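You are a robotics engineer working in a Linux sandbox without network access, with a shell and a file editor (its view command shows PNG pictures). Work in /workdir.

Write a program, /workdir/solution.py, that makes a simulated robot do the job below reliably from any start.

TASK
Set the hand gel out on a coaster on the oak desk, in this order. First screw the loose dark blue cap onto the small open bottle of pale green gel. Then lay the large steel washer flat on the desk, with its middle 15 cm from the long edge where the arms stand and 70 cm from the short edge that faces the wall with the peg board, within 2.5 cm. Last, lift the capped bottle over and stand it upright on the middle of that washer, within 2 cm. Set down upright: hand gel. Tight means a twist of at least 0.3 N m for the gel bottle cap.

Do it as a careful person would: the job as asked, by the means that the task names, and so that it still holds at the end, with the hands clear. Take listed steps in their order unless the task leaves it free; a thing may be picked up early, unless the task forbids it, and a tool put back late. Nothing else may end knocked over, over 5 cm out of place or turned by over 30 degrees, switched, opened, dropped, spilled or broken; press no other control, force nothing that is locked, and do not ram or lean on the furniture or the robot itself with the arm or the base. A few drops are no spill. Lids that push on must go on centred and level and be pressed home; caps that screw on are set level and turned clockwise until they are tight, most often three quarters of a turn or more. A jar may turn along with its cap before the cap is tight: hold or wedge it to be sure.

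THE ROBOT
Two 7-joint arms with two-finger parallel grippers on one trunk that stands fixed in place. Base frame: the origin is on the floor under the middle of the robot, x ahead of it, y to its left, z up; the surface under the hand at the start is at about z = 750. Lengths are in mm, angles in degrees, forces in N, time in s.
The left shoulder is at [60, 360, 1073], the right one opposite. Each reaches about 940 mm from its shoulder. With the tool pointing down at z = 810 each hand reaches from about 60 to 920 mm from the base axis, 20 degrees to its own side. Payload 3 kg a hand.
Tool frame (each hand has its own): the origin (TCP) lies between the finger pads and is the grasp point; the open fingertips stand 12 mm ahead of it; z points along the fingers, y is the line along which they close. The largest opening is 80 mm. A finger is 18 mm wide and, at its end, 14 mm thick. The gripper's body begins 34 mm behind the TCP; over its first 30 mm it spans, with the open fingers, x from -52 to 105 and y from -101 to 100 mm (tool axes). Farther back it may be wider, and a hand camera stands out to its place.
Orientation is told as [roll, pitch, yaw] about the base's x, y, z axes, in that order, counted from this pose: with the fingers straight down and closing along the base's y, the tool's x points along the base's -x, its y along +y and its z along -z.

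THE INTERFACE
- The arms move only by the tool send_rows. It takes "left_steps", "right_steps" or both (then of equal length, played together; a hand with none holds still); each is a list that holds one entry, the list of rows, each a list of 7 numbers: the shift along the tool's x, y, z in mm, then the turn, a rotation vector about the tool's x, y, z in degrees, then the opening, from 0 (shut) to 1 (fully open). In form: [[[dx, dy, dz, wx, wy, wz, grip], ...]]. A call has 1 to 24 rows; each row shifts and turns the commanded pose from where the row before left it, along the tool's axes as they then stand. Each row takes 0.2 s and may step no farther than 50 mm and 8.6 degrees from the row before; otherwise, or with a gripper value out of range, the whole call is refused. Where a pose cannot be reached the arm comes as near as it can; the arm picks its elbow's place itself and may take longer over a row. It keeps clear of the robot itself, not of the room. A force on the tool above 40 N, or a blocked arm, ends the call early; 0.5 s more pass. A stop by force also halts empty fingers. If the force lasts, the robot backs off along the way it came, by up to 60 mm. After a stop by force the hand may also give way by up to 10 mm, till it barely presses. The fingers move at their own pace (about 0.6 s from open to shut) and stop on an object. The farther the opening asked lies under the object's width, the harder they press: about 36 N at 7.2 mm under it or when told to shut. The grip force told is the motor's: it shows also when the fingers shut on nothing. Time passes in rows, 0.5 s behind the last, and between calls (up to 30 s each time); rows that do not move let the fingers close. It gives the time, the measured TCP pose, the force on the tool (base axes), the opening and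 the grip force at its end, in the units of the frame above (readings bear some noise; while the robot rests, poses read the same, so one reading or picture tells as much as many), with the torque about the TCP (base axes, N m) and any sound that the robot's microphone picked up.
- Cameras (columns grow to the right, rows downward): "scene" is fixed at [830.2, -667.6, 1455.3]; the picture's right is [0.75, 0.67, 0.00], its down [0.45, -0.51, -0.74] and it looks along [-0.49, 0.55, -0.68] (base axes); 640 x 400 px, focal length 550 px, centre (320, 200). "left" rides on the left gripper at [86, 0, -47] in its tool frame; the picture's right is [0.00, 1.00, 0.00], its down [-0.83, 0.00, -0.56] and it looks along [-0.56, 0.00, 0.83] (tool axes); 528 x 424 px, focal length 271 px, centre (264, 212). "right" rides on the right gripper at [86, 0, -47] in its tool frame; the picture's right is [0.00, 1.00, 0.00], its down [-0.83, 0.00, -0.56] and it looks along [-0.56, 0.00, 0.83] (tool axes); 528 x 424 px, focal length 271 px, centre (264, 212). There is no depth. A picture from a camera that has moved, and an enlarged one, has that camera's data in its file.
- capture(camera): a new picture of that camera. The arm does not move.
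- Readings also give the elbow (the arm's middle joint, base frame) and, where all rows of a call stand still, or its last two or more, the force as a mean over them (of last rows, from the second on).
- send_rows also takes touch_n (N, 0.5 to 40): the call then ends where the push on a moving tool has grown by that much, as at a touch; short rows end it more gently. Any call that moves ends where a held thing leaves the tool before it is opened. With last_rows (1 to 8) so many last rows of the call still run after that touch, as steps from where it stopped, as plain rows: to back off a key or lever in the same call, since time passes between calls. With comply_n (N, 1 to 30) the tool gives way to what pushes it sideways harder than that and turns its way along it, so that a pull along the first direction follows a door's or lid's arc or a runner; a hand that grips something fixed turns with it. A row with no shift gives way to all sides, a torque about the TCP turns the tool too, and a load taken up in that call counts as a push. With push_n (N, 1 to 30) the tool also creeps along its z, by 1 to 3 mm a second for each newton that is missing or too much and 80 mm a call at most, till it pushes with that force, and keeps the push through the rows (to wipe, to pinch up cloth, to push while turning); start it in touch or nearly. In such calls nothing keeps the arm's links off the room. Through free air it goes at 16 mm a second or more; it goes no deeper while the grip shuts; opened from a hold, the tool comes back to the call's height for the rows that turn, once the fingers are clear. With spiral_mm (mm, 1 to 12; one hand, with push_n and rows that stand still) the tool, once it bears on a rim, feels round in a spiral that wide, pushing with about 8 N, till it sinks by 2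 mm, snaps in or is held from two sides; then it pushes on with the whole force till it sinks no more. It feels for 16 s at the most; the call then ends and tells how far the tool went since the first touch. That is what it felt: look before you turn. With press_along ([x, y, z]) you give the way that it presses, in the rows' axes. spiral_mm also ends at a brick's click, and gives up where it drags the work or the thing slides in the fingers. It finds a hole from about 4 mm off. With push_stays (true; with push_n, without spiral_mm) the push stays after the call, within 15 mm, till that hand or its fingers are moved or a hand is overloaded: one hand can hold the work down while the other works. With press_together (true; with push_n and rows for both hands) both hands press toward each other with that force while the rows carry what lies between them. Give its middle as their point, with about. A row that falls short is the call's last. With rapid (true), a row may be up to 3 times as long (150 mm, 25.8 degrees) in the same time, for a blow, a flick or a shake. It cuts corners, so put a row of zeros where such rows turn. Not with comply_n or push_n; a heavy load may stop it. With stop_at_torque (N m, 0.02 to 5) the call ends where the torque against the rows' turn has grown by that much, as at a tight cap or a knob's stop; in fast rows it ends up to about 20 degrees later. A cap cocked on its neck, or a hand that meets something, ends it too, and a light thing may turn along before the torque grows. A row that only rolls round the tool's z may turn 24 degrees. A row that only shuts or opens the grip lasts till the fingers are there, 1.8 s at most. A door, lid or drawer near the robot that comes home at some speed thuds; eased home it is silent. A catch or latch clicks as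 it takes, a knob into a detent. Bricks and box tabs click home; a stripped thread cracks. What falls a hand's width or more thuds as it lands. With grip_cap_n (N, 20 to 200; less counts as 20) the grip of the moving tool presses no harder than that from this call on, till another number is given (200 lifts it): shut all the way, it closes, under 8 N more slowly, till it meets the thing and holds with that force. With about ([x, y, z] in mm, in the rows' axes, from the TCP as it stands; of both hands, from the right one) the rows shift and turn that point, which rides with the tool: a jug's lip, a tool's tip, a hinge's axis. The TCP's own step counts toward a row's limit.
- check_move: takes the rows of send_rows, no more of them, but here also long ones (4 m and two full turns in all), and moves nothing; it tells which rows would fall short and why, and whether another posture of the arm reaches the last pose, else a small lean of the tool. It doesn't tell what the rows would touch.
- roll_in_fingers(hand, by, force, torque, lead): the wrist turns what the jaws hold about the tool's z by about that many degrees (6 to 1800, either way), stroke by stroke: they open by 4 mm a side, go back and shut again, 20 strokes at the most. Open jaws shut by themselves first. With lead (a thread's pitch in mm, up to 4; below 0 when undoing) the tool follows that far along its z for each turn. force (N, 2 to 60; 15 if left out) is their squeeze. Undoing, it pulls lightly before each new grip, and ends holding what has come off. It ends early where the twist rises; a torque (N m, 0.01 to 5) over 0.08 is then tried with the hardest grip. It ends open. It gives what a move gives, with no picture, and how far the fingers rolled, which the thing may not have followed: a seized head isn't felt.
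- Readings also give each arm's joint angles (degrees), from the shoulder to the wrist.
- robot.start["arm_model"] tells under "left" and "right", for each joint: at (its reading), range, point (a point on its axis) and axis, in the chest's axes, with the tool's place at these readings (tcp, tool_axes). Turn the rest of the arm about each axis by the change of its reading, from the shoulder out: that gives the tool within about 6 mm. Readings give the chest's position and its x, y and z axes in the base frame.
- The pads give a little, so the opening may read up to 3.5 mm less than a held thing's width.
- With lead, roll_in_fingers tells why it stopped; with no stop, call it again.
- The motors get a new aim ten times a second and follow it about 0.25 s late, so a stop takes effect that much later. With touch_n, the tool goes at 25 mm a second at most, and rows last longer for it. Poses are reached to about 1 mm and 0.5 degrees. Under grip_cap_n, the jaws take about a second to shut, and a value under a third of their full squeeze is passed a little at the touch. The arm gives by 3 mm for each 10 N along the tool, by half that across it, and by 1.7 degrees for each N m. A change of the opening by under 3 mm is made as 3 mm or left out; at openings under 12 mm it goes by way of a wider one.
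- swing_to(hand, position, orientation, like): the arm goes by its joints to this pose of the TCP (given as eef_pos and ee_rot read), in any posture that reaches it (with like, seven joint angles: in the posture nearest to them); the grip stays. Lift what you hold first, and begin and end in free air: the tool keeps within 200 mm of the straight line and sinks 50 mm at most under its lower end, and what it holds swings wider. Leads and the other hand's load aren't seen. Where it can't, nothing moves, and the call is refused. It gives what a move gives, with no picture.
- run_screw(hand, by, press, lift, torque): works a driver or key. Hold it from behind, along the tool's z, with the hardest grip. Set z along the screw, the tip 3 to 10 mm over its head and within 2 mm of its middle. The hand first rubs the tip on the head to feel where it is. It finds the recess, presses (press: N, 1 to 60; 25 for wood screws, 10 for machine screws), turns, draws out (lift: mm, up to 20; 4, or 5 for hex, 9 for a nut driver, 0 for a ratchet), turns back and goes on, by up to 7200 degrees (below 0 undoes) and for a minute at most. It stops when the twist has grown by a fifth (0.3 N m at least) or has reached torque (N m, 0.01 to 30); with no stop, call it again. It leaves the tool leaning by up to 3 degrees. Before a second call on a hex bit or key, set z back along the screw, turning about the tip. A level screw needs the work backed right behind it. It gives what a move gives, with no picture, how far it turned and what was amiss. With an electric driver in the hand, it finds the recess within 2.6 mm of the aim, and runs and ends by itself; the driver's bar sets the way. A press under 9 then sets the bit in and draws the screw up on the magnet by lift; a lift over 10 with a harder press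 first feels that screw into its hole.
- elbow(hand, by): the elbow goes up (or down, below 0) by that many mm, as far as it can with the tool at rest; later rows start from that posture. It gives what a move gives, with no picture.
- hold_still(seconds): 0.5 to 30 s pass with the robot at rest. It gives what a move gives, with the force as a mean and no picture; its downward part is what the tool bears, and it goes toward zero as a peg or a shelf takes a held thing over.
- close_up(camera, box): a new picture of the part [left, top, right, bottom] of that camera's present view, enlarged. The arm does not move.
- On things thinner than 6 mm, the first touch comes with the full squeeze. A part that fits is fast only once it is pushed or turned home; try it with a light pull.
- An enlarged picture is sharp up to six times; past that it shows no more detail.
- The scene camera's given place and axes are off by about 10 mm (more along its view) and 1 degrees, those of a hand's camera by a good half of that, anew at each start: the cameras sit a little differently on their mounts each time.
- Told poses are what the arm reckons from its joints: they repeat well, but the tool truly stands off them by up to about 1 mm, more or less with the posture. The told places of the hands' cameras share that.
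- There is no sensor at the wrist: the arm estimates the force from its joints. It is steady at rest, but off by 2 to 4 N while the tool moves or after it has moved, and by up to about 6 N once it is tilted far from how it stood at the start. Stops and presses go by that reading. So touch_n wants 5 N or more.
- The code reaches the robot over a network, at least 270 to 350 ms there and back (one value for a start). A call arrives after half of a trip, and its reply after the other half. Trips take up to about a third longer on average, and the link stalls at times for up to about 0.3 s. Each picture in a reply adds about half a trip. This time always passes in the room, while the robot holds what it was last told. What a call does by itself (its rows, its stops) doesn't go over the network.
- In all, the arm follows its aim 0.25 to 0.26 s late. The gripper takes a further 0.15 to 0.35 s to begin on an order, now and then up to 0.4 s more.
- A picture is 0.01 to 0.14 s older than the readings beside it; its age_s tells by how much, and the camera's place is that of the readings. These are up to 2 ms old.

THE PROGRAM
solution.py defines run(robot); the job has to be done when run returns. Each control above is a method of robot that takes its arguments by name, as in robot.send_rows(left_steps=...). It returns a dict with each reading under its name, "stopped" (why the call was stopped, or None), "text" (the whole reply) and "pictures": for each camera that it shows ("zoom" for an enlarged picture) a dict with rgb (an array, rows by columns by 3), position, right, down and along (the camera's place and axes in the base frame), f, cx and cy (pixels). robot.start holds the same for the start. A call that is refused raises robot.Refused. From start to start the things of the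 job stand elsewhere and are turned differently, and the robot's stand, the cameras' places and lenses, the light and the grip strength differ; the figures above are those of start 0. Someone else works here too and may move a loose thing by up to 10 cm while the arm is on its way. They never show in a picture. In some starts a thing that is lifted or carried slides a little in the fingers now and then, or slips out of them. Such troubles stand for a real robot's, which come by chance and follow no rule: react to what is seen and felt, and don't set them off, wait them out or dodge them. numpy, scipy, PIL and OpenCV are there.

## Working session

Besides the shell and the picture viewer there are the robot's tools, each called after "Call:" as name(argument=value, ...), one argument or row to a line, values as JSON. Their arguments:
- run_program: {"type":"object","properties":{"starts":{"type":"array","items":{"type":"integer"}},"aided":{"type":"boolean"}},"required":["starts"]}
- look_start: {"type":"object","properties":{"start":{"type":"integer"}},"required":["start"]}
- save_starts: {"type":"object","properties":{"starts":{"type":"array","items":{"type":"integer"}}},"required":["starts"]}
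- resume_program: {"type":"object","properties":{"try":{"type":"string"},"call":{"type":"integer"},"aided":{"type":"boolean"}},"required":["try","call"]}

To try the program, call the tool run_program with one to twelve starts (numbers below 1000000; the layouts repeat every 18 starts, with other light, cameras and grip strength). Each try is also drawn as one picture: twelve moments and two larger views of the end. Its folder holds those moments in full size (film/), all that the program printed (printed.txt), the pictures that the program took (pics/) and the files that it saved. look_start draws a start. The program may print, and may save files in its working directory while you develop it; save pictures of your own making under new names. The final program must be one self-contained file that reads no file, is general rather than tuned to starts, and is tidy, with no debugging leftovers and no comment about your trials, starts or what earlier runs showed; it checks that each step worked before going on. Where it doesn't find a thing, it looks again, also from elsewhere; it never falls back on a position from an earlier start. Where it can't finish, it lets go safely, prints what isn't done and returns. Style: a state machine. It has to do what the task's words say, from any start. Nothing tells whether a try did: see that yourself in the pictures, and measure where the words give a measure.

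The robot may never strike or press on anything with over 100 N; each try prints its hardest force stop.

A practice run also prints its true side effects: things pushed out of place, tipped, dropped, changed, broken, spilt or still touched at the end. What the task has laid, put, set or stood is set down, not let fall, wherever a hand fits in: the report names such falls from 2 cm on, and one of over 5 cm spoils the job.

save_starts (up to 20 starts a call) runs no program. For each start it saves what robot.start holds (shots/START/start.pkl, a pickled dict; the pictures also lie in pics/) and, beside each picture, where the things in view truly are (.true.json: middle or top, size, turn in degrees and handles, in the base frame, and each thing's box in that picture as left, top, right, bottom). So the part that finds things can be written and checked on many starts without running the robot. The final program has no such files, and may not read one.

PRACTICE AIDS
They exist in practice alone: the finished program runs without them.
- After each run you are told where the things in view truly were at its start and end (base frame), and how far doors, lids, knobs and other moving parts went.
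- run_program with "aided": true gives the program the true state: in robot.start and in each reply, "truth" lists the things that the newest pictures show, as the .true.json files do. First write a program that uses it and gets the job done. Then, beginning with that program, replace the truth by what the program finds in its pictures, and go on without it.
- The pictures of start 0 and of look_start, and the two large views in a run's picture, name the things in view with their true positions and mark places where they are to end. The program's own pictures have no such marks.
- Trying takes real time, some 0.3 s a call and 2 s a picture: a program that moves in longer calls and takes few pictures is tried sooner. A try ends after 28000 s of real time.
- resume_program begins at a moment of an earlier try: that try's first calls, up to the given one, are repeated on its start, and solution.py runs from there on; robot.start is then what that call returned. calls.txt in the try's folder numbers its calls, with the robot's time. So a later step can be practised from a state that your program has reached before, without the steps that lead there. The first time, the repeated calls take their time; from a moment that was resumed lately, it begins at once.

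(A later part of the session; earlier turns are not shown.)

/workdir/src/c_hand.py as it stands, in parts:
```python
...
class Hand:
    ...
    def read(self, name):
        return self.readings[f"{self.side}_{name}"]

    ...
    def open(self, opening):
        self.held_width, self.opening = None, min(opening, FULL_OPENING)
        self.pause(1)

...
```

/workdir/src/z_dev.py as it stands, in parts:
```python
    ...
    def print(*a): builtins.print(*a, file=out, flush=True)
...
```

Call:
run_program(
  starts=[341544,69601,261986,613995,633274,425159,326556,203851,125426,308919,253084,30425],
  aided=false,
)

```text
start 341544: the program ran to its end; ended at 473 s after 324 calls; force stops 0; side effects: none; picture: runs/038_start341544/film.png
truly, at the start (base frame, mm): hand gel bottle middle [408.0, -395.0, 794.0], turned -102.0 degrees; large steel washer middle [635.0, 33.0, 752.0], turned 52.0 degrees; oak desk top top [525.0, 200.0, 750.0], turned -90.0 degrees; blue press top middle [550.0, -100.0, 774.0], turned to 0.0 degrees (shut 0.0, open 20.0); gel bottle cap middle [550.0, -100.0, 760.0], turned -90.0 degrees; video adapter middle [802.0, -435.0, 759.0], turned 0.0 degrees
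truly, at the end (base frame, mm): hand gel bottle middle [543.0, 239.0, 799.0], turned 7.0 degrees; large steel washer middle [541.0, 249.0, 752.0], turned 51.0 degrees; oak desk top top [525.0, 200.0, 750.0], turned -90.0 degrees; parts scale tare button middle [494.0, -660.0, 769.0], slid to -0.0 (shut 0.0, open 2.0); parts scale middle [580.0, -605.0, 759.0], turned -90.0 degrees; blue press top middle [543.0, 239.0, 854.0], turned to 0.0 degrees (shut 0.0, open 20.0); gel bottle cap middle [543.0, 239.0, 840.0], turned 60.0 degrees; rechargeable battery middle [687.0, 501.0, 778.0], turned 21.0 degrees; rechargeable battery middle [687.0, 465.0, 778.0], turned 58.0 degrees
truly, parts that move: blue press top turns from 0 (shut) to 20 (open) degrees: 0 at the start, 0 to 0 on the way, 0 at the end; front thumb screw turns from 0 (shut) to 720 (open) degrees: 0 at the start, 0 to 0 on the way, 0 at the end; parts scale tare button slides from 0 (shut) to 2 (open) mm: -0 at the start, -0 to -0 on the way, -0 at the end; heat dial turns from -135 (shut) to 135 (open) degrees: -135 at the start, -135 to -135 on the way, -135 at the end; battery tester lid turns from 0 (shut) to 125 (open) degrees: -0 at the start, -0 to -0 on the way, -0 at the end
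The cap is tight: it took a twist of 0.49 N m.
The washer lies 1 mm from its place; the bottle stands on it, 10 mm from its middle.
The job is done.

start 69601: the program ran to its end; ended at 518 s after 346 calls; force stops 0; side effects: none; picture: runs/038_start69601/film.png
truly, at the start (base frame, mm): hand gel bottle middle [400.0, -402.0, 794.0], turned 102.0 degrees; large steel washer middle [790.0, 215.0, 752.0], turned -177.0 degrees; oak desk top top [475.0, 200.0, 750.0], turned -90.0 degrees; blue press top middle [500.0, -100.0, 774.0], turned to 0.0 degrees (shut 0.0, open 20.0); gel bottle cap middle [500.0, -100.0, 760.0], turned -90.0 degrees; rechargeable battery middle [637.0, 429.0, 778.0], turned 95.0 degrees; rechargeable battery middle [673.0, 429.0, 778.0], turned -16.0 degrees; video adapter middle [752.0, -436.0, 759.0], turned 0.0 degrees; rechargeable battery middle [637.0, 465.0, 778.0], turned 58.0 degrees; monitor lead plug middle [752.0, -491.0, 758.0], turned 0.0 degrees; parts scale middle [530.0, -605.0, 759.0], turned -90.0 degrees; rechargeable battery middle [673.0, 465.0, 778.0], turned -53.0 degrees; front thumb screw middle [739.0, -510.0, 758.0], turned to 0.0 degrees (shut 0.0, open 720.0); test button middle [760.0, 435.0, 786.0], slid to -0.0 (shut 0.0, open 2.0); battery rack middle [655.0, 465.0, 761.0], turned -90.0 degrees; back thumb screw middle [764.0, -510.0, 758.0], turned to 0.0 degrees (shut 0.0, open 720.0)
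truly, at the end (base frame, mm): hand gel bottle middle [497.0, 239.0, 799.0], turned 14.0 degrees; large steel washer middle [492.0, 250.0, 752.0], turned -164.0 degrees; oak desk top top [475.0, 200.0, 750.0], turned -90.0 degrees; parts scale tare button middle [444.0, -660.0, 769.0], slid to -0.0 (shut 0.0, open 2.0); parts scale middle [530.0, -605.0, 759.0], turned -90.0 degrees; rechargeable battery middle [637.0, 501.0, 778.0], turned 21.0 degrees; rechargeable battery middle [637.0, 465.0, 778.0], turned 58.0 degrees; blue press top middle [497.0, 239.0, 854.0], turned to 0.0 degrees (shut 0.0, open 20.0); rechargeable battery middle [637.0, 429.0, 778.0], turned 95.0 degrees; gel bottle cap middle [497.0, 239.0, 840.0], turned -86.0 degrees; rechargeable battery middle [673.0, 501.0, 778.0], turned -90.0 degrees; circuit board middle [655.0, 645.0, 757.0], turned -90.0 degrees; rechargeable battery middle [673.0, 465.0, 778.0], turned -53.0 degrees; battery rack middle [655.0, 465.0, 761.0], turned -90.0 degrees; rechargeable battery middle [673.0, 429.0, 778.0], turned -16.0 degrees; motor switch middle [582.0, -794.0, 791.0], slid to 0.0 (shut 0.0, open 12.0)
truly, parts that move: blue press top turns from 0 (shut) to 20 (open) degrees: 0 at the start, 0 to 0 on the way, 0 at the end; front thumb screw turns from 0 (shut) to 720 (open) degrees: 0 at the start, 0 to 0 on the way, 0 at the end; test button slides from 0 (shut) to 2 (open) mm: -0 at the start, -0 to -0 on the way, -0 at the end; back thumb screw turns from 0 (shut) to 720 (open) degrees: 0 at the start, 0 to 0 on the way, 0 at the end; battery tester lid turns from 0 (shut) to 125 (open) degrees: -0 at the start, -0 to -0 on the way, -0 at the end; heat dial turns from -135 (shut) to 135 (open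) degrees: -135 at the start, -135 to -135 on the way, -135 at the end; soldering station button slides from 0 (shut) to 2 (open) mm: -0 at the start, -0 to -0 on the way, -0 at the end; parts scale tare button slides from 0 (shut) to 2 (open) mm: -0 at the start, -0 to -0 on the way, -0 at the end
The cap is tight: it took a twist of 0.53 N m.
Setback in LAY_WASHER: what the left hand held has slipped.
The washer lies 1 mm from its place; the bottle stands on it, 12 mm from its middle.
The job is done.

start 261986: the program ran to its end; ended at 490 s after 310 calls; force stops 0; side effects: none; picture: runs/038_start261986/film.png
truly, at the start (base frame, mm): hand gel bottle middle [430.0, -98.0, 794.0], turned 33.0 degrees; large steel washer middle [706.0, 119.0, 752.0], turned -23.0 degrees; oak desk top top [475.0, 200.0, 750.0], turned -90.0 degrees; blue press top middle [500.0, -100.0, 774.0], turned to 0.0 degrees (shut 0.0, open 20.0); rechargeable battery middle [637.0, 429.0, 778.0], turned 95.0 degrees; gel bottle cap middle [500.0, -100.0, 760.0], turned -90.0 degrees; rechargeable battery middle [673.0, 429.0, 778.0], turned -16.0 degrees; rechargeable battery middle [637.0, 465.0, 778.0], turned 58.0 degrees; rechargeable battery middle [673.0, 465.0, 778.0], turned -53.0 degrees; rechargeable battery middle [637.0, 501.0, 778.0], turned 21.0 degrees; battery rack middle [655.0, 465.0, 761.0], turned -90.0 degrees; rechargeable battery middle [673.0, 501.0, 778.0], turned -90.0 degrees; test button middle [760.0, 435.0, 786.0], slid to -0.0 (shut 0.0, open 2.0); battery tester lid middle [811.0, 435.0, 806.0], turned to -0.0 degrees (shut 0.0, open 125.0); battery tester middle [792.0, 435.0, 779.0], turned -90.0 degrees; small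 usb plug middle [828.0, -183.0, 753.0], turned -58.0 degrees
truly, at the end (base frame, mm): hand gel bottle middle [495.0, 241.0, 799.0], turned 13.0 degrees; large steel washer middle [492.0, 250.0, 752.0], turned -24.0 degrees; oak desk top top [475.0, 200.0, 750.0], turned -90.0 degrees; parts scale tare button middle [444.0, -660.0, 769.0], slid to -0.0 (shut 0.0, open 2.0); parts scale middle [530.0, -605.0, 759.0], turned -90.0 degrees; rechargeable battery middle [637.0, 501.0, 778.0], turned 21.0 degrees; rechargeable battery middle [637.0, 465.0, 778.0], turned 58.0 degrees; blue press top middle [495.0, 241.0, 854.0], turned to 0.0 degrees (shut 0.0, open 20.0); rechargeable battery middle [637.0, 429.0, 778.0], turned 95.0 degrees; gel bottle cap middle [495.0, 241.0, 840.0], turned -64.0 degrees; rechargeable battery middle [673.0, 501.0, 778.0], turned -90.0 degrees; rechargeable battery middle [673.0, 465.0, 778.0], turned -53.0 degrees; battery rack middle [655.0, 465.0, 761.0], turned -90.0 degrees; rechargeable battery middle [673.0, 429.0, 778.0], turned -16.0 degrees; motor switch middle [582.0, -794.0, 791.0], slid to 0.0 (shut 0.0, open 12.0); motor test rig lid middle [611.0, -800.0, 807.0], turned to -0.0 degrees (shut 0.0, open 125.0)
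truly, parts that move: blue press top turns from 0 (shut) to 20 (open) degrees: 0 at the start, 0 to 0 on the way, 0 at the end; test button slides from 0 (shut) to 2 (open) mm: -0 at the start, -0 to -0 on the way, -0 at the end; battery tester lid turns from 0 (shut) to 125 (open) degrees: -0 at the start, -0 to -0 on the way, -0 at the end; motor test rig lid turns from 0 (shut) to 125 (open) degrees: -0 at the start, -0 to -0 on the way, -0 at the end; heat dial turns from -135 (shut) to 135 (open) degrees: -135 at the start, -135 to -135 on the way, -135 at the end; microphone clip turns from 0 (shut) to 18 (open) degrees: -0 at the start, -0 to -0 on the way, -0 at the end; parts scale tare button slides from 0 (shut) to 2 (open) mm: -0 at the start, -0 to -0 on the way, -0 at the end; motor switch slides from 0 (shut) to 12 (open) mm: 0 at the start, 0 to 0 on the way, 0 at the end
The cap is tight: it took a twist of 0.52 N m.
The washer lies 2 mm from its place; the bottle stands on it, 10 mm from its middle.
The job is done.

start 613995: the program ran to its end; ended at 475 s after 326 calls; force stops 0; side effects: none; picture: runs/038_start613995/film.png
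truly, at the start (base frame, mm): hand gel bottle middle [563.0, -287.0, 794.0], turned 86.0 degrees; large steel washer middle [820.0, -133.0, 752.0], turned 146.0 degrees; oak desk top top [475.0, 150.0, 750.0], turned -90.0 degrees; blue press top middle [500.0, -150.0, 774.0], turned to 0.0 degrees (shut 0.0, open 20.0); gel bottle cap middle [500.0, -150.0, 760.0], turned -90.0 degrees; rechargeable battery middle [637.0, 379.0, 778.0], turned 95.0 degrees; rechargeable battery middle [673.0, 379.0, 778.0], turned -16.0 degrees; rechargeable battery middle [637.0, 415.0, 778.0], turned 58.0 degrees; rechargeable battery middle [673.0, 415.0, 778.0], turned -53.0 degrees; test button middle [760.0, 385.0, 786.0], slid to -0.0 (shut 0.0, open 2.0); battery rack middle [655.0, 415.0, 761.0], turned -90.0 degrees; battery tester lid middle [811.0, 385.0, 806.0], turned to -0.0 degrees (shut 0.0, open 125.0); rechargeable battery middle [637.0, 451.0, 778.0], turned 21.0 degrees; battery tester middle [792.0, 385.0, 779.0], turned -90.0 degrees; rechargeable battery middle [673.0, 451.0, 778.0], turned -90.0 degrees; video adapter middle [752.0, -486.0, 759.0], turned 0.0 degrees
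truly, at the end (base frame, mm): hand gel bottle middle [493.0, 188.0, 799.0], turned 18.0 degrees; large steel washer middle [489.0, 199.0, 752.0], turned 146.0 degrees; oak desk top top [475.0, 150.0, 750.0], turned -90.0 degrees; parts scale middle [530.0, -655.0, 759.0], turned -90.0 degrees; parts scale tare button middle [444.0, -710.0, 769.0], slid to -0.0 (shut 0.0, open 2.0); rechargeable battery middle [637.0, 451.0, 778.0], turned 21.0 degrees; rechargeable battery middle [637.0, 415.0, 778.0], turned 58.0 degrees; rechargeable battery middle [673.0, 451.0, 778.0], turned -90.0 degrees; rechargeable battery middle [637.0, 379.0, 778.0], turned 95.0 degrees; rechargeable battery middle [673.0, 415.0, 778.0], turned -53.0 degrees; battery rack middle [655.0, 415.0, 761.0], turned -90.0 degrees
truly, parts that move: blue press top turns from 0 (shut) to 20 (open) degrees: 0 at the start, 0 to 0 on the way, 0 at the end; test button slides from 0 (shut) to 2 (open) mm: -0 at the start, -0 to -0 on the way, -0 at the end; battery tester lid turns from 0 (shut) to 125 (open) degrees: -0 at the start, -0 to -0 on the way, -0 at the end; heat dial turns from -135 (shut) to 135 (open) degrees: -135 at the start, -135 to -135 on the way, -135 at the end; front thumb screw turns from 0 (shut) to 720 (open) degrees: 0 at the start, 0 to 0 on the way, 0 at the end; back thumb screw turns from 0 (shut) to 720 (open) degrees: 0 at the start, 0 to 0 on the way, 0 at the end; microphone clip turns from 0 (shut) to 18 (open) degrees: -0 at the start, -0 to -0 on the way, -0 at the end; parts scale tare button slides from 0 (shut) to 2 (open) mm: -0 at the start, -0 to -0 on the way, -0 at the end
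The cap is tight: it took a twist of 0.54 N m.
The washer lies 1 mm from its place; the bottle stands on it, 12 mm from its middle.
The job is done.

start 633274: the program ran to its end; ended at 457 s after 300 calls; force stops 0; side effects: none; picture: runs/038_start633274/film.png
truly, at the start (base frame, mm): hand gel bottle middle [481.0, -36.0, 794.0], turned 151.0 degrees; large steel washer middle [617.0, 87.0, 752.0], turned 4.0 degrees; oak desk top top [425.0, 200.0, 750.0], turned -90.0 degrees; small usb plug middle [778.0, -183.0, 753.0], turned -58.0 degrees; audio lead middle [796.0, -303.0, 759.0]; adapter lead middle [817.0, -320.0, 769.0]; blue press top middle [450.0, -100.0, 774.0], turned to 0.0 degrees (shut 0.0, open 20.0); gel bottle cap middle [450.0, -100.0, 760.0], turned -90.0 degrees; video adapter middle [702.0, -436.0, 759.0], turned 0.0 degrees; power lead middle [782.0, -406.0, 754.0]; rechargeable battery middle [587.0, 429.0, 778.0], turned 95.0 degrees; usb lead middle [792.0, -416.0, 752.0]; rechargeable battery middle [623.0, 429.0, 778.0], turned -16.0 degrees; rechargeable battery middle [587.0, 465.0, 778.0], turned 58.0 degrees; rechargeable battery middle [623.0, 465.0, 778.0], turned -53.0 degrees; monitor lead plug middle [702.0, -491.0, 758.0], turned 0.0 degrees
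truly, at the end (base frame, mm): hand gel bottle middle [446.0, 240.0, 799.0], turned -157.0 degrees; large steel washer middle [441.0, 250.0, 752.0], turned 4.0 degrees; oak desk top top [425.0, 200.0, 750.0], turned -90.0 degrees; parts scale middle [480.0, -605.0, 759.0], turned -90.0 degrees; parts scale tare button middle [394.0, -660.0, 769.0], slid to -0.0 (shut 0.0, open 2.0); blue press top middle [446.0, 240.0, 854.0], turned to 0.0 degrees (shut 0.0, open 20.0); gel bottle cap middle [446.0, 240.0, 840.0], turned -49.0 degrees; motor switch middle [532.0, -794.0, 791.0], slid to 0.0 (shut 0.0, open 12.0); motor test rig lid middle [561.0, -800.0, 807.0], turned to -0.0 degrees (shut 0.0, open 125.0); front thumb screw middle [689.0, -510.0, 758.0], turned to 0.0 degrees (shut 0.0, open 720.0); monitor lead plug middle [702.0, -491.0, 758.0], turned 0.0 degrees
truly, parts that move: blue press top turns from 0 (shut) to 20 (open) degrees: 0 at the start, 0 to 0 on the way, 0 at the end; motor test rig lid turns from 0 (shut) to 125 (open) degrees: -0 at the start, -0 to -0 on the way, -0 at the end; battery tester lid turns from 0 (shut) to 125 (open) degrees: -0 at the start, -0 to -0 on the way, -0 at the end; test button slides from 0 (shut) to 2 (open) mm: -0 at the start, -0 to -0 on the way, -0 at the end; heat dial turns from -135 (shut) to 135 (open) degrees: -135 at the start, -135 to -135 on the way, -135 at the end; microphone clip turns from 0 (shut) to 18 (open) degrees: -0 at the start, -0 to -0 on the way, -0 at the end; parts scale tare button slides from 0 (shut) to 2 (open) mm: -0 at the start, -0 to -0 on the way, -0 at the end; motor switch slides from 0 (shut) to 12 (open) mm: 0 at the start, 0 to 0 on the way, 0 at the end
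The cap is tight: it took a twist of 0.57 N m.
The washer lies 2 mm from its place; the bottle stands on it, 11 mm from its middle.
The job is done.

start 425159: the program ran to its end; ended at 490 s after 335 calls; force stops 0; side effects: none; picture: runs/038_start425159/film.png
truly, at the start (base frame, mm): hand gel bottle middle [488.0, -429.0, 794.0], turned 131.0 degrees; large steel washer middle [609.0, 86.0, 752.0], turned 2.0 degrees; oak desk top top [475.0, 150.0, 750.0], turned -90.0 degrees; blue press top middle [500.0, -150.0, 774.0], turned to 0.0 degrees (shut 0.0, open 20.0); gel bottle cap middle [500.0, -150.0, 760.0], turned -90.0 degrees; video adapter middle [752.0, -486.0, 759.0], turned 0.0 degrees; rechargeable battery middle [637.0, 379.0, 778.0], turned 95.0 degrees; rechargeable battery middle [673.0, 379.0, 778.0], turned -16.0 degrees; monitor lead plug middle [752.0, -541.0, 758.0], turned 0.0 degrees; front thumb screw middle [739.0, -560.0, 758.0], turned to 0.0 degrees (shut 0.0, open 720.0); audio lead middle [846.0, -353.0, 759.0]; power lead middle [832.0, -456.0, 754.0]; adapter lead middle [867.0, -370.0, 769.0]; small usb plug middle [828.0, -233.0, 753.0], turned -58.0 degrees; back thumb screw middle [764.0, -560.0, 758.0], turned to 0.0 degrees (shut 0.0, open 720.0); rechargeable battery middle [637.0, 415.0, 778.0], turned 58.0 degrees
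truly, at the end (base frame, mm): hand gel bottle middle [494.0, 189.0, 799.0], turned 16.0 degrees; large steel washer middle [491.0, 200.0, 752.0], turned 2.0 degrees; oak desk top top [475.0, 150.0, 750.0], turned -90.0 degrees; parts scale middle [530.0, -655.0, 759.0], turned -90.0 degrees; parts scale tare button middle [444.0, -710.0, 769.0], slid to -0.0 (shut 0.0, open 2.0); rechargeable battery middle [637.0, 451.0, 778.0], turned 21.0 degrees; circuit board middle [655.0, 595.0, 757.0], turned -90.0 degrees; rechargeable battery middle [637.0, 415.0, 778.0], turned 58.0 degrees; rechargeable battery middle [673.0, 451.0, 778.0], turned -90.0 degrees; rechargeable battery middle [637.0, 379.0, 778.0], turned 95.0 degrees; rechargeable battery middle [673.0, 415.0, 778.0], turned -53.0 degrees; battery rack middle [655.0, 415.0, 761.0], turned -90.0 degrees
truly, parts that move: blue press top turns from 0 (shut) to 20 (open) degrees: 0 at the start, 0 to 0 on the way, 0 at the end; front thumb screw turns from 0 (shut) to 720 (open) degrees: 0 at the start, 0 to 0 on the way, 0 at the end; back thumb screw turns from 0 (shut) to 720 (open) degrees: 0 at the start, 0 to 0 on the way, 0 at the end; test button slides from 0 (shut) to 2 (open) mm: -0 at the start, -0 to -0 on the way, -0 at the end; battery tester lid turns from 0 (shut) to 125 (open) degrees: -0 at the start, -0 to -0 on the way, -0 at the end; battery charger lid turns from 0 (shut) to 125 (open) degrees: -0 at the start, -0 to -0 on the way, -0 at the end; heat dial turns from -135 (shut) to 135 (open) degrees: -135 at the start, -135 to -135 on the way, -135 at the end; parts scale tare button slides from 0 (shut) to 2 (open) mm: -0 at the start, -0 to -0 on the way, -0 at the end
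The cap is tight: it took a twist of 0.57 N m.
The washer lies 0 mm from its place; the bottle stands on it, 11 mm from its middle.
The job is done.

start 326556: the program ran to its end; ended at 481 s after 312 calls; force stops 0; side effects: none; picture: runs/038_start326556/film.png
truly, at the start (base frame, mm): hand gel bottle middle [408.0, -473.0, 794.0], turned 112.0 degrees; large steel washer middle [673.0, -66.0, 752.0], turned -126.0 degrees; oak desk top top [475.0, 150.0, 750.0], turned -90.0 degrees; blue press top middle [500.0, -150.0, 774.0], turned to 0.0 degrees (shut 0.0, open 20.0); parts scale middle [530.0, -655.0, 759.0], turned -90.0 degrees; gel bottle cap middle [500.0, -150.0, 760.0], turned -90.0 degrees; parts scale tare button middle [444.0, -710.0, 769.0], slid to -0.0 (shut 0.0, open 2.0); video adapter middle [752.0, -485.0, 759.0], turned 0.0 degrees
truly, at the end (base frame, mm): hand gel bottle middle [492.0, 189.0, 799.0], turned 17.0 degrees; large steel washer middle [490.0, 200.0, 752.0], turned -126.0 degrees; oak desk top top [475.0, 150.0, 750.0], turned -90.0 degrees; parts scale middle [530.0, -655.0, 759.0], turned -90.0 degrees; parts scale tare button middle [444.0, -710.0, 769.0], slid to -0.0 (shut 0.0, open 2.0); rechargeable battery middle [637.0, 451.0, 778.0], turned 21.0 degrees; circuit board middle [655.0, 595.0, 757.0], turned -90.0 degrees; rechargeable battery middle [637.0, 415.0, 778.0], turned 58.0 degrees; rechargeable battery middle [673.0, 451.0, 778.0], turned -90.0 degrees; rechargeable battery middle [637.0, 379.0, 778.0], turned 95.0 degrees; rechargeable battery middle [673.0, 415.0, 778.0], turned -53.0 degrees; battery rack middle [655.0, 415.0, 761.0], turned -90.0 degrees
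truly, parts that move: blue press top turns from 0 (shut) to 20 (open) degrees: 0 at the start, 0 to 0 on the way, 0 at the end; parts scale tare button slides from 0 (shut) to 2 (open) mm: -0 at the start, -0 to -0 on the way, -0 at the end; test button slides from 0 (shut) to 2 (open) mm: -0 at the start, -0 to -0 on the way, -0 at the end; battery tester lid turns from 0 (shut) to 125 (open) degrees: -0 at the start, -0 to -0 on the way, -0 at the end; soldering station button slides from 0 (shut) to 2 (open) mm: -0 at the start, -0 to -0 on the way, -0 at the end; heat dial turns from -135 (shut) to 135 (open) degrees: -135 at the start, -135 to -135 on the way, -135 at the end; front thumb screw turns from 0 (shut) to 720 (open) degrees: 0 at the start, 0 to 0 on the way, 0 at the end; back thumb screw turns from 0 (shut) to 720 (open) degrees: 0 at the start, 0 to 0 on the way, 0 at the end
The cap is tight: it took a twist of 0.57 N m.
The washer lies 1 mm from its place; the bottle stands on it, 11 mm from its middle.
The job is done.

start 203851: the program ran to its end; ended at 498 s after 333 calls; force stops 0; side effects: none; picture: runs/038_start203851/film.png
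truly, at the start (base frame, mm): hand gel bottle middle [599.0, -82.0, 794.0], turned 74.0 degrees; large steel washer middle [768.0, 98.0, 752.0], turned -93.0 degrees; oak desk top top [475.0, 200.0, 750.0], turned -90.0 degrees; blue press top middle [500.0, -100.0, 774.0], turned to 0.0 degrees (shut 0.0, open 20.0); gel bottle cap middle [500.0, -100.0, 760.0], turned -90.0 degrees; rechargeable battery middle [637.0, 429.0, 778.0], turned 95.0 degrees; rechargeable battery middle [673.0, 429.0, 778.0], turned -16.0 degrees; rechargeable battery middle [637.0, 465.0, 778.0], turned 58.0 degrees; rechargeable battery middle [673.0, 465.0, 778.0], turned -53.0 degrees; rechargeable battery middle [637.0, 501.0, 778.0], turned 21.0 degrees; battery rack middle [655.0, 465.0, 761.0], turned -90.0 degrees; rechargeable battery middle [673.0, 501.0, 778.0], turned -90.0 degrees; test button middle [760.0, 435.0, 786.0], slid to -0.0 (shut 0.0, open 2.0); small usb plug middle [828.0, -183.0, 753.0], turned -58.0 degrees
truly, at the end (base frame, mm): hand gel bottle middle [494.0, 239.0, 799.0], turned -166.0 degrees; large steel washer middle [489.0, 250.0, 752.0], turned -98.0 degrees; oak desk top top [475.0, 200.0, 750.0], turned -90.0 degrees; parts scale tare button middle [444.0, -660.0, 769.0], slid to -0.0 (shut 0.0, open 2.0); parts scale middle [530.0, -605.0, 759.0], turned -90.0 degrees; rechargeable battery middle [637.0, 501.0, 778.0], turned 21.0 degrees; rechargeable battery middle [637.0, 465.0, 778.0], turned 58.0 degrees; blue press top middle [494.0, 239.0, 854.0], turned to 0.0 degrees (shut 0.0, open 20.0); gel bottle cap middle [494.0, 239.0, 840.0], turned -159.0 degrees; rechargeable battery middle [637.0, 429.0, 778.0], turned 95.0 degrees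; rechargeable battery middle [673.0, 501.0, 778.0], turned -90.0 degrees; rechargeable battery middle [673.0, 465.0, 778.0], turned -53.0 degrees; battery rack middle [655.0, 465.0, 761.0], turned -90.0 degrees; motor switch middle [582.0, -794.0, 791.0], slid to 0.0 (shut 0.0, open 12.0); rechargeable battery middle [673.0, 429.0, 778.0], turned -16.0 degrees; motor test rig lid middle [611.0, -800.0, 807.0], turned to -0.0 degrees (shut 0.0, open 125.0)
truly, parts that move: blue press top turns from 0 (shut) to 20 (open) degrees: 0 at the start, 0 to 0 on the way, 0 at the end; test button slides from 0 (shut) to 2 (open) mm: -0 at the start, -0 to -0 on the way, -0 at the end; motor test rig lid turns from 0 (shut) to 125 (open) degrees: -0 at the start, -0 to -0 on the way, -0 at the end; battery tester lid turns from 0 (shut) to 125 (open) degrees: -0 at the start, -0 to -0 on the way, -0 at the end; heat dial turns from -135 (shut) to 135 (open) degrees: -135 at the start, -135 to -135 on the way, -135 at the end; soldering station button slides from 0 (shut) to 2 (open) mm: -0 at the start, -0 to -0 on the way, -0 at the end; microphone clip turns from 0 (shut) to 18 (open) degrees: -0 at the start, -0 to -0 on the way, -0 at the end; parts scale tare button slides from 0 (shut) to 2 (open) mm: -0 at the start, -0 to -0 on the way, -0 at the end
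The cap is tight: it took a twist of 0.64 N m.
Setback in LAY_WASHER: what the left hand held has slipped.
The washer lies 1 mm from its place; the bottle stands on it, 12 mm from its middle.
The job is done.

start 125426: the program ran to its end; ended at 451 s after 312 calls; force stops 0; side effects: none; picture: runs/038_start125426/film.png
truly, at the start (base frame, mm): hand gel bottle middle [482.0, -195.0, 794.0], turned -33.0 degrees; large steel washer middle [848.0, 260.0, 752.0], turned -133.0 degrees; oak desk top top [525.0, 200.0, 750.0], turned -90.0 degrees; rechargeable battery middle [687.0, 429.0, 778.0], turned 95.0 degrees; blue press top middle [550.0, -100.0, 774.0], turned to 0.0 degrees (shut 0.0, open 20.0); gel bottle cap middle [550.0, -100.0, 760.0], turned -90.0 degrees; rechargeable battery middle [687.0, 465.0, 778.0], turned 58.0 degrees; rechargeable battery middle [723.0, 429.0, 778.0], turned -16.0 degrees; rechargeable battery middle [687.0, 501.0, 778.0], turned 21.0 degrees; rechargeable battery middle [723.0, 465.0, 778.0], turned -53.0 degrees; battery rack middle [705.0, 465.0, 761.0], turned -90.0 degrees; rechargeable battery middle [723.0, 501.0, 778.0], turned -90.0 degrees; small usb plug middle [878.0, -183.0, 753.0], turned -58.0 degrees; test button middle [810.0, 435.0, 786.0], slid to -0.0 (shut 0.0, open 2.0); audio lead middle [896.0, -303.0, 759.0]; adapter lead middle [917.0, -320.0, 769.0]
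truly, at the end (base frame, mm): hand gel bottle middle [544.0, 240.0, 799.0], turned 8.0 degrees; large steel washer middle [541.0, 250.0, 752.0], turned -132.0 degrees; oak desk top top [525.0, 200.0, 750.0], turned -90.0 degrees; parts scale tare button middle [494.0, -660.0, 769.0], slid to -0.0 (shut 0.0, open 2.0); parts scale middle [580.0, -605.0, 759.0], turned -90.0 degrees; blue press top middle [544.0, 240.0, 854.0], turned to 0.0 degrees (shut 0.0, open 20.0); gel bottle cap middle [544.0, 240.0, 840.0], turned 176.0 degrees
truly, parts that move: blue press top turns from 0 (shut) to 20 (open) degrees: 0 at the start, 0 to 0 on the way, 0 at the end; test button slides from 0 (shut) to 2 (open) mm: -0 at the start, -0 to -0 on the way, -0 at the end; heat dial turns from -135 (shut) to 135 (open) degrees: -135 at the start, -135 to -135 on the way, -135 at the end; battery tester lid turns from 0 (shut) to 125 (open) degrees: -0 at the start, -0 to -0 on the way, -0 at the end; parts scale tare button slides from 0 (shut) to 2 (open) mm: -0 at the start, -0 to -0 on the way, -0 at the end
The cap is tight: it took a twist of 0.52 N m.
The washer lies 1 mm from its place; the bottle stands on it, 11 mm from its middle.
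The job is done.

start 308919: the program ran to its end; ended at 463 s after 315 calls; force stops 0; side effects: none; picture: runs/038_start308919/film.png
truly, at the start (base frame, mm): hand gel bottle middle [477.0, -391.0, 794.0], turned 138.0 degrees; large steel washer middle [772.0, 248.0, 752.0], turned -106.0 degrees; oak desk top top [575.0, 100.0, 750.0], turned -90.0 degrees; blue press top middle [600.0, -200.0, 774.0], turned to 0.0 degrees (shut 0.0, open 20.0); gel bottle cap middle [600.0, -200.0, 760.0], turned -90.0 degrees; rechargeable battery middle [737.0, 329.0, 778.0], turned 95.0 degrees; rechargeable battery middle [737.0, 365.0, 778.0], turned 58.0 degrees; rechargeable battery middle [773.0, 329.0, 778.0], turned -16.0 degrees; rechargeable battery middle [737.0, 401.0, 778.0], turned 21.0 degrees; rechargeable battery middle [773.0, 365.0, 778.0], turned -53.0 degrees; battery rack middle [755.0, 365.0, 761.0], turned -90.0 degrees; rechargeable battery middle [773.0, 401.0, 778.0], turned -90.0 degrees; test button middle [860.0, 335.0, 786.0], slid to -0.0 (shut 0.0, open 2.0)
truly, at the end (base frame, mm): hand gel bottle middle [589.0, 139.0, 799.0], turned -178.0 degrees; large steel washer middle [589.0, 150.0, 752.0], turned -106.0 degrees; oak desk top top [575.0, 100.0, 750.0], turned -90.0 degrees; parts scale tare button middle [544.0, -760.0, 769.0], slid to -0.0 (shut 0.0, open 2.0); parts scale middle [630.0, -705.0, 759.0], turned -90.0 degrees
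truly, parts that move: blue press top turns from 0 (shut) to 20 (open) degrees: 0 at the start, 0 to 0 on the way, 0 at the end; test button slides from 0 (shut) to 2 (open) mm: -0 at the start, -0 to -0 on the way, -0 at the end; battery tester lid turns from 0 (shut) to 125 (open) degrees: -0 at the start, -0 to -0 on the way, -0 at the end; battery charger lid turns from 0 (shut) to 125 (open) degrees: -0 at the start, -0 to -0 on the way, -0 at the end; soldering station button slides from 0 (shut) to 2 (open) mm: -0 at the start, -0 to -0 on the way, -0 at the end; heat dial turns from -135 (shut) to 135 (open) degrees: -135 at the start, -135 to -135 on the way, -135 at the end; front thumb screw turns from 0 (shut) to 720 (open) degrees: 0 at the start, 0 to 0 on the way, 0 at the end; parts scale tare button slides from 0 (shut) to 2 (open) mm: -0 at the start, -0 to -0 on the way, -0 at the end
The cap is tight: it took a twist of 0.49 N m.
The washer lies 1 mm from its place; the bottle stands on it, 10 mm from its middle.
The job is done.

start 253084: the program ran to its end; ended at 484 s after 331 calls; force stops 0; side effects: none; picture: runs/038_start253084/film.png
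truly, at the start (base frame, mm): hand gel bottle middle [428.0, -106.0, 794.0], turned 40.0 degrees; large steel washer middle [574.0, 83.0, 752.0], turned 166.0 degrees; oak desk top top [475.0, 200.0, 750.0], turned -90.0 degrees; blue press top middle [500.0, -100.0, 774.0], turned to 0.0 degrees (shut 0.0, open 20.0); gel bottle cap middle [500.0, -100.0, 760.0], turned -90.0 degrees; rechargeable battery middle [637.0, 429.0, 778.0], turned 95.0 degrees; rechargeable battery middle [673.0, 429.0, 778.0], turned -16.0 degrees; rechargeable battery middle [637.0, 465.0, 778.0], turned 58.0 degrees; rechargeable battery middle [673.0, 465.0, 778.0], turned -53.0 degrees; battery rack middle [655.0, 465.0, 761.0], turned -90.0 degrees; test button middle [760.0, 435.0, 786.0], slid to -0.0 (shut 0.0, open 2.0); rechargeable battery middle [637.0, 501.0, 778.0], turned 21.0 degrees; rechargeable battery middle [673.0, 501.0, 778.0], turned -90.0 degrees; battery tester lid middle [811.0, 435.0, 806.0], turned to -0.0 degrees (shut 0.0, open 125.0); battery tester middle [792.0, 435.0, 779.0], turned -90.0 degrees; small usb plug middle [828.0, -183.0, 753.0], turned -58.0 degrees
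truly, at the end (base frame, mm): hand gel bottle middle [494.0, 240.0, 799.0], turned 14.0 degrees; large steel washer middle [491.0, 251.0, 752.0], turned 164.0 degrees; oak desk top top [475.0, 200.0, 750.0], turned -90.0 degrees; parts scale tare button middle [444.0, -660.0, 769.0], slid to -0.0 (shut 0.0, open 2.0); parts scale middle [530.0, -605.0, 759.0], turned -90.0 degrees; blue press top middle [494.0, 240.0, 854.0], turned to 0.0 degrees (shut 0.0, open 20.0); gel bottle cap middle [494.0, 240.0, 840.0], turned -69.0 degrees; motor switch middle [582.0, -794.0, 791.0], slid to 0.0 (shut 0.0, open 12.0); motor test rig lid middle [611.0, -800.0, 807.0], turned to -0.0 degrees (shut 0.0, open 125.0)
truly, parts that move: blue press top turns from 0 (shut) to 20 (open) degrees: 0 at the start, 0 to 0 on the way, 0 at the end; test button slides from 0 (shut) to 2 (open) mm: -0 at the start, -0 to -0 on the way, -0 at the end; battery tester lid turns from 0 (shut) to 125 (open) degrees: -0 at the start, -0 to -0 on the way, -0 at the end; motor test rig lid turns from 0 (shut) to 125 (open) degrees: -0 at the start, -0 to -0 on the way, -0 at the end; heat dial turns from -135 (shut) to 135 (open) degrees: -135 at the start, -135 to -135 on the way, -135 at the end; microphone clip turns from 0 (shut) to 18 (open) degrees: -0 at the start, -0 to -0 on the way, -0 at the end; parts scale tare button slides from 0 (shut) to 2 (open) mm: -0 at the start, -0 to -0 on the way, -0 at the end; motor switch slides from 0 (shut) to 12 (open) mm: 0 at the start, 0 to 0 on the way, 0 at the end
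The cap is tight: it took a twist of 0.56 N m.
Setback in LAY_WASHER: what the left hand held has slipped.
The washer lies 1 mm from its place; the bottle stands on it, 11 mm from its middle.
The job is done.

start 30425: the program ran to its end; ended at 472 s after 313 calls; force stops 0; side effects: none; picture: runs/038_start30425/film.png
truly, at the start (base frame, mm): hand gel bottle middle [415.0, -399.0, 794.0], turned -35.0 degrees; large steel washer middle [656.0, 194.0, 752.0], turned 105.0 degrees; oak desk top top [525.0, 200.0, 750.0], turned -90.0 degrees; blue press top middle [550.0, -100.0, 774.0], turned to 0.0 degrees (shut 0.0, open 20.0); gel bottle cap middle [550.0, -100.0, 760.0], turned -90.0 degrees; rechargeable battery middle [687.0, 429.0, 778.0], turned 95.0 degrees
truly, at the end (base frame, mm): hand gel bottle middle [545.0, 238.0, 799.0], turned 7.0 degrees; large steel washer middle [542.0, 248.0, 752.0], turned 105.0 degrees; oak desk top top [525.0, 200.0, 750.0], turned -90.0 degrees; parts scale tare button middle [494.0, -660.0, 769.0], slid to -0.0 (shut 0.0, open 2.0); parts scale middle [580.0, -605.0, 759.0], turned -90.0 degrees; blue press top middle [545.0, 238.0, 854.0], turned to 0.0 degrees (shut 0.0, open 20.0); rechargeable battery middle [687.0, 501.0, 778.0], turned 21.0 degrees; gel bottle cap middle [545.0, 238.0, 840.0], turned 90.0 degrees; rechargeable battery middle [687.0, 465.0, 778.0], turned 58.0 degrees
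truly, parts that move: blue press top turns from 0 (shut) to 20 (open) degrees: 0 at the start, 0 to 0 on the way, 0 at the end; heat dial turns from -135 (shut) to 135 (open) degrees: -135 at the start, -135 to -135 on the way, -135 at the end; front thumb screw turns from 0 (shut) to 720 (open) degrees: 0 at the start, 0 to 0 on the way, 0 at the end; parts scale tare button slides from 0 (shut) to 2 (open) mm: -0 at the start, -0 to -0 on the way, -0 at the end; test button slides from 0 (shut) to 2 (open) mm: -0 at the start, -0 to -0 on the way, -0 at the end; battery tester lid turns from 0 (shut) to 125 (open) degrees: -0 at the start, -0 to -0 on the way, -0 at the end
The cap is tight: it took a twist of 0.49 N m.
The washer lies 2 mm from its place; the bottle stands on it, 10 mm from its middle.
The job is done.
```

```bash
cd /workdir; python3 - <<'E'
import glob,re
for f in sorted(glob.glob('runs/0[23][0-9]_*/dev.txt')):
    L=open(f).read().split('\n')
    rel=lambda l:(lambda m:(int(m[1])-int(m[0]))%360)(re.findall(r'\]y(-?\d+)t',l))
    st=[l for l in L if ' call ' in l and '|' in l]
    for i,l in enumerate(st):
        if l.startswith('tighten_cap'):
            k=L.index(l)
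            tw=[x for x in L if x.startswith('The cap is tight')]
            tl=L[k+1] if L[k+1].startswith('tw L') else ''
            w=lambda a:(a+180)%360-180
            print(f[5:-8].ljust(12),'turned',w(rel(st[i-1])-rel(l)),'back by end',w(rel(st[-1])-rel(l)),tw[0][-9:-5] if tw else '', 'n',tl.count(',')+1,tl[-10:])
E
```

```text
027_start29  turned 19 back by end 0 0.55 n 8  grip 38.6
027_start32  turned 16 back by end -1 0.57 n 7  grip 35.8
027_start33  turned 25 back by end -1 0.57 n 12  grip 35.1
027_start34  turned 26 back by end 0 0.56 n 16  grip 32.3
028_start22  turned 18 back by end 0 0.53 n 7  grip 42.1
028_start24  turned 21 back by end 1 0.61 n 8  grip 41.0
028_start35  turned 21 back by end 0 0.56 n 8  grip 45.2
031_start52  turned 25 back by end 0 0.56 n 9  grip 30.2
036_start13  turned 23 back by end 1 0.57 n 12  grip 34.2
036_start24  turned 25 back by end -1 0.60 n 9  grip 41.1
036_start52  turned 23 back by end 0 0.56 n 9  grip 30.3
```

View /workdir/runs/038_start30425/film.png

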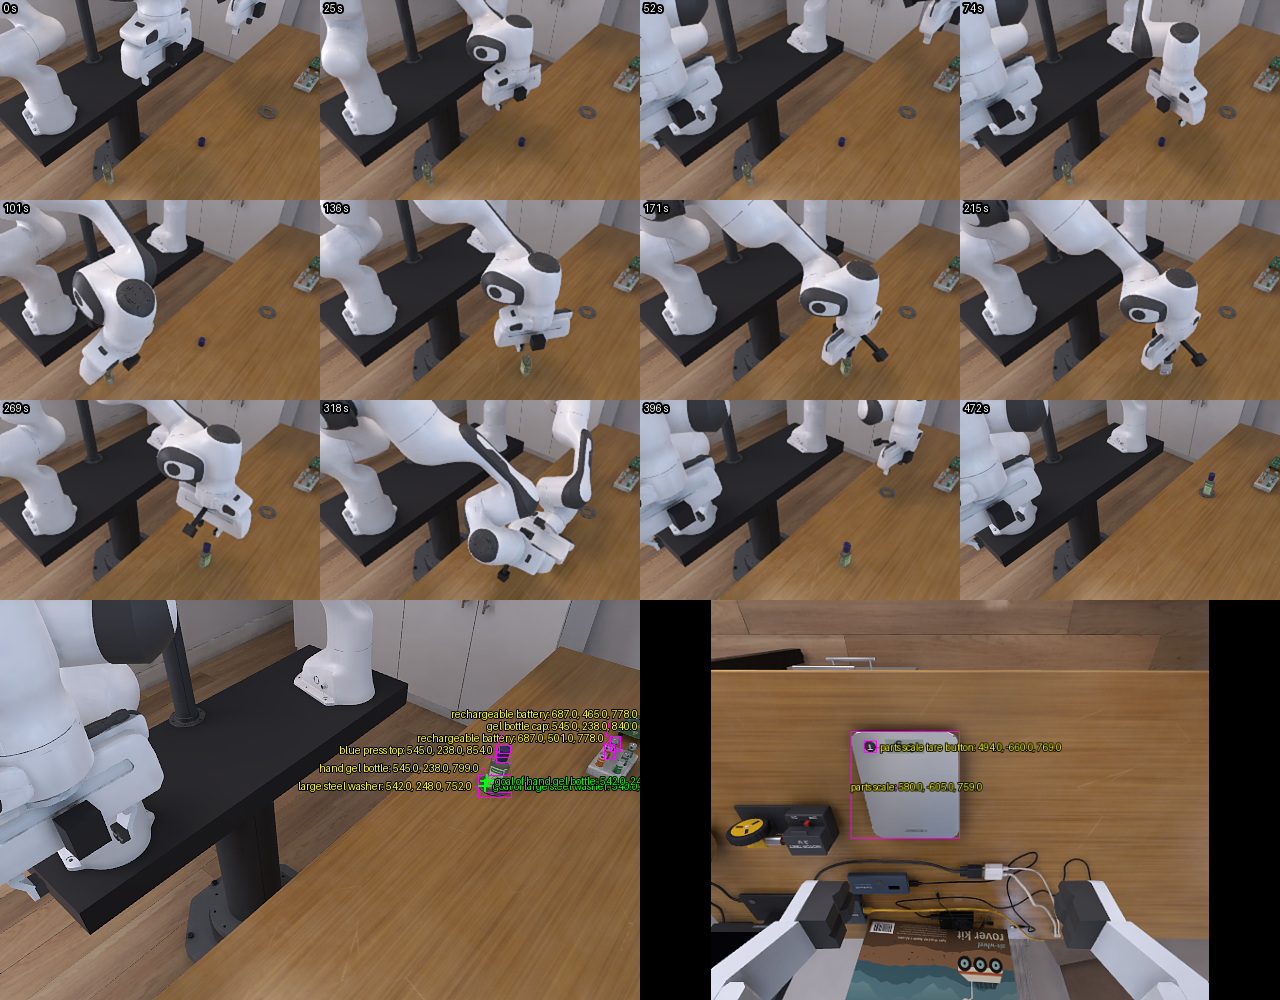

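```bash
cd /workdir && cmp solution.py runs/038_start30425/solution.py && cmp solution.py runs/037_start278622/solution.py && echo same; grep -n -E '\bopen\(|truth|pickle|import os|TODO|debug' solution.py; grep -n '#' solution.py | grep -v -- '-----' | cut -c1-150; grep -h Setback runs/03[78]_*/printed.txt | sort | uniq -c; grep -l Setback runs/03[78]_*/printed.txt | wc -l; grep -h -o 'twist of [0-9.]*' runs/03[78]_*/printed.txt | sort | sed -n '1p;$p'
```

```text
same
588:    def open(self, opening):
603:            self.open(width + more)
17:# The desk and the things on it. The wall with the peg board is on the robot's left.
22:CAP_STARTED, CAP_SEATED = 80.0, 77.0    # from the bottle's foot to the cap's lower rim
26:# The job.
28:WASHER_TOLERANCE, BOTTLE_TOLERANCE = 12.0, 18.0     # inside the task's 25 and 20 mm
29:TWIST_LEAST, TWIST_ENOUGH, TWIST_AIM = 0.35, 0.45, 0.52     # N m, above the task's 0.3
30:# The washer's hole is wider than the bottle is thick, so the bottle stands firm only this far
31:# to one side of it, across its short axis.
65:FINGER_LINE = 0.24              # slope under a hand camera's axis from which the fingers may show
131:        mask = cv2.morphologyEx(mask, cv2.MORPH_CLOSE, brush, iterations=5)     # bridges streaks of light
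397:CLEAR_Z = DESK_Z + 135          # a TCP this high passes over the capped bottle
398:CARRY_HEIGHT = 7.0              # low, so that a thing that slips lands unharmed
399:OVERHEAD_Z = DESK_Z + 250       # a camera's height for a look straight down
650:WORK_SPOT = np.array([600.0, -165.0])       # both arms can work on a bottle that stands about here
651:RELAY_SPOT = np.array([560.0, 40.0])        # both arms can pick up and set down about here
654:CAP_GRIP = 18.0                 # the TCP holds the cap this far above its lower rim
714:        self.places = {}            # where each thing was last seen or put
1182:        hand.touch_down(z, 6, step=0.6)     # slowly, since nothing gives between the fingertips and the desk
1332:            # The wrist cannot take it the right way round: first turn it where it is easier to get at.
      6 Setback in LAY_WASHER: what the left hand held has slipped.
5
twist of 0.49
twist of 0.64
```

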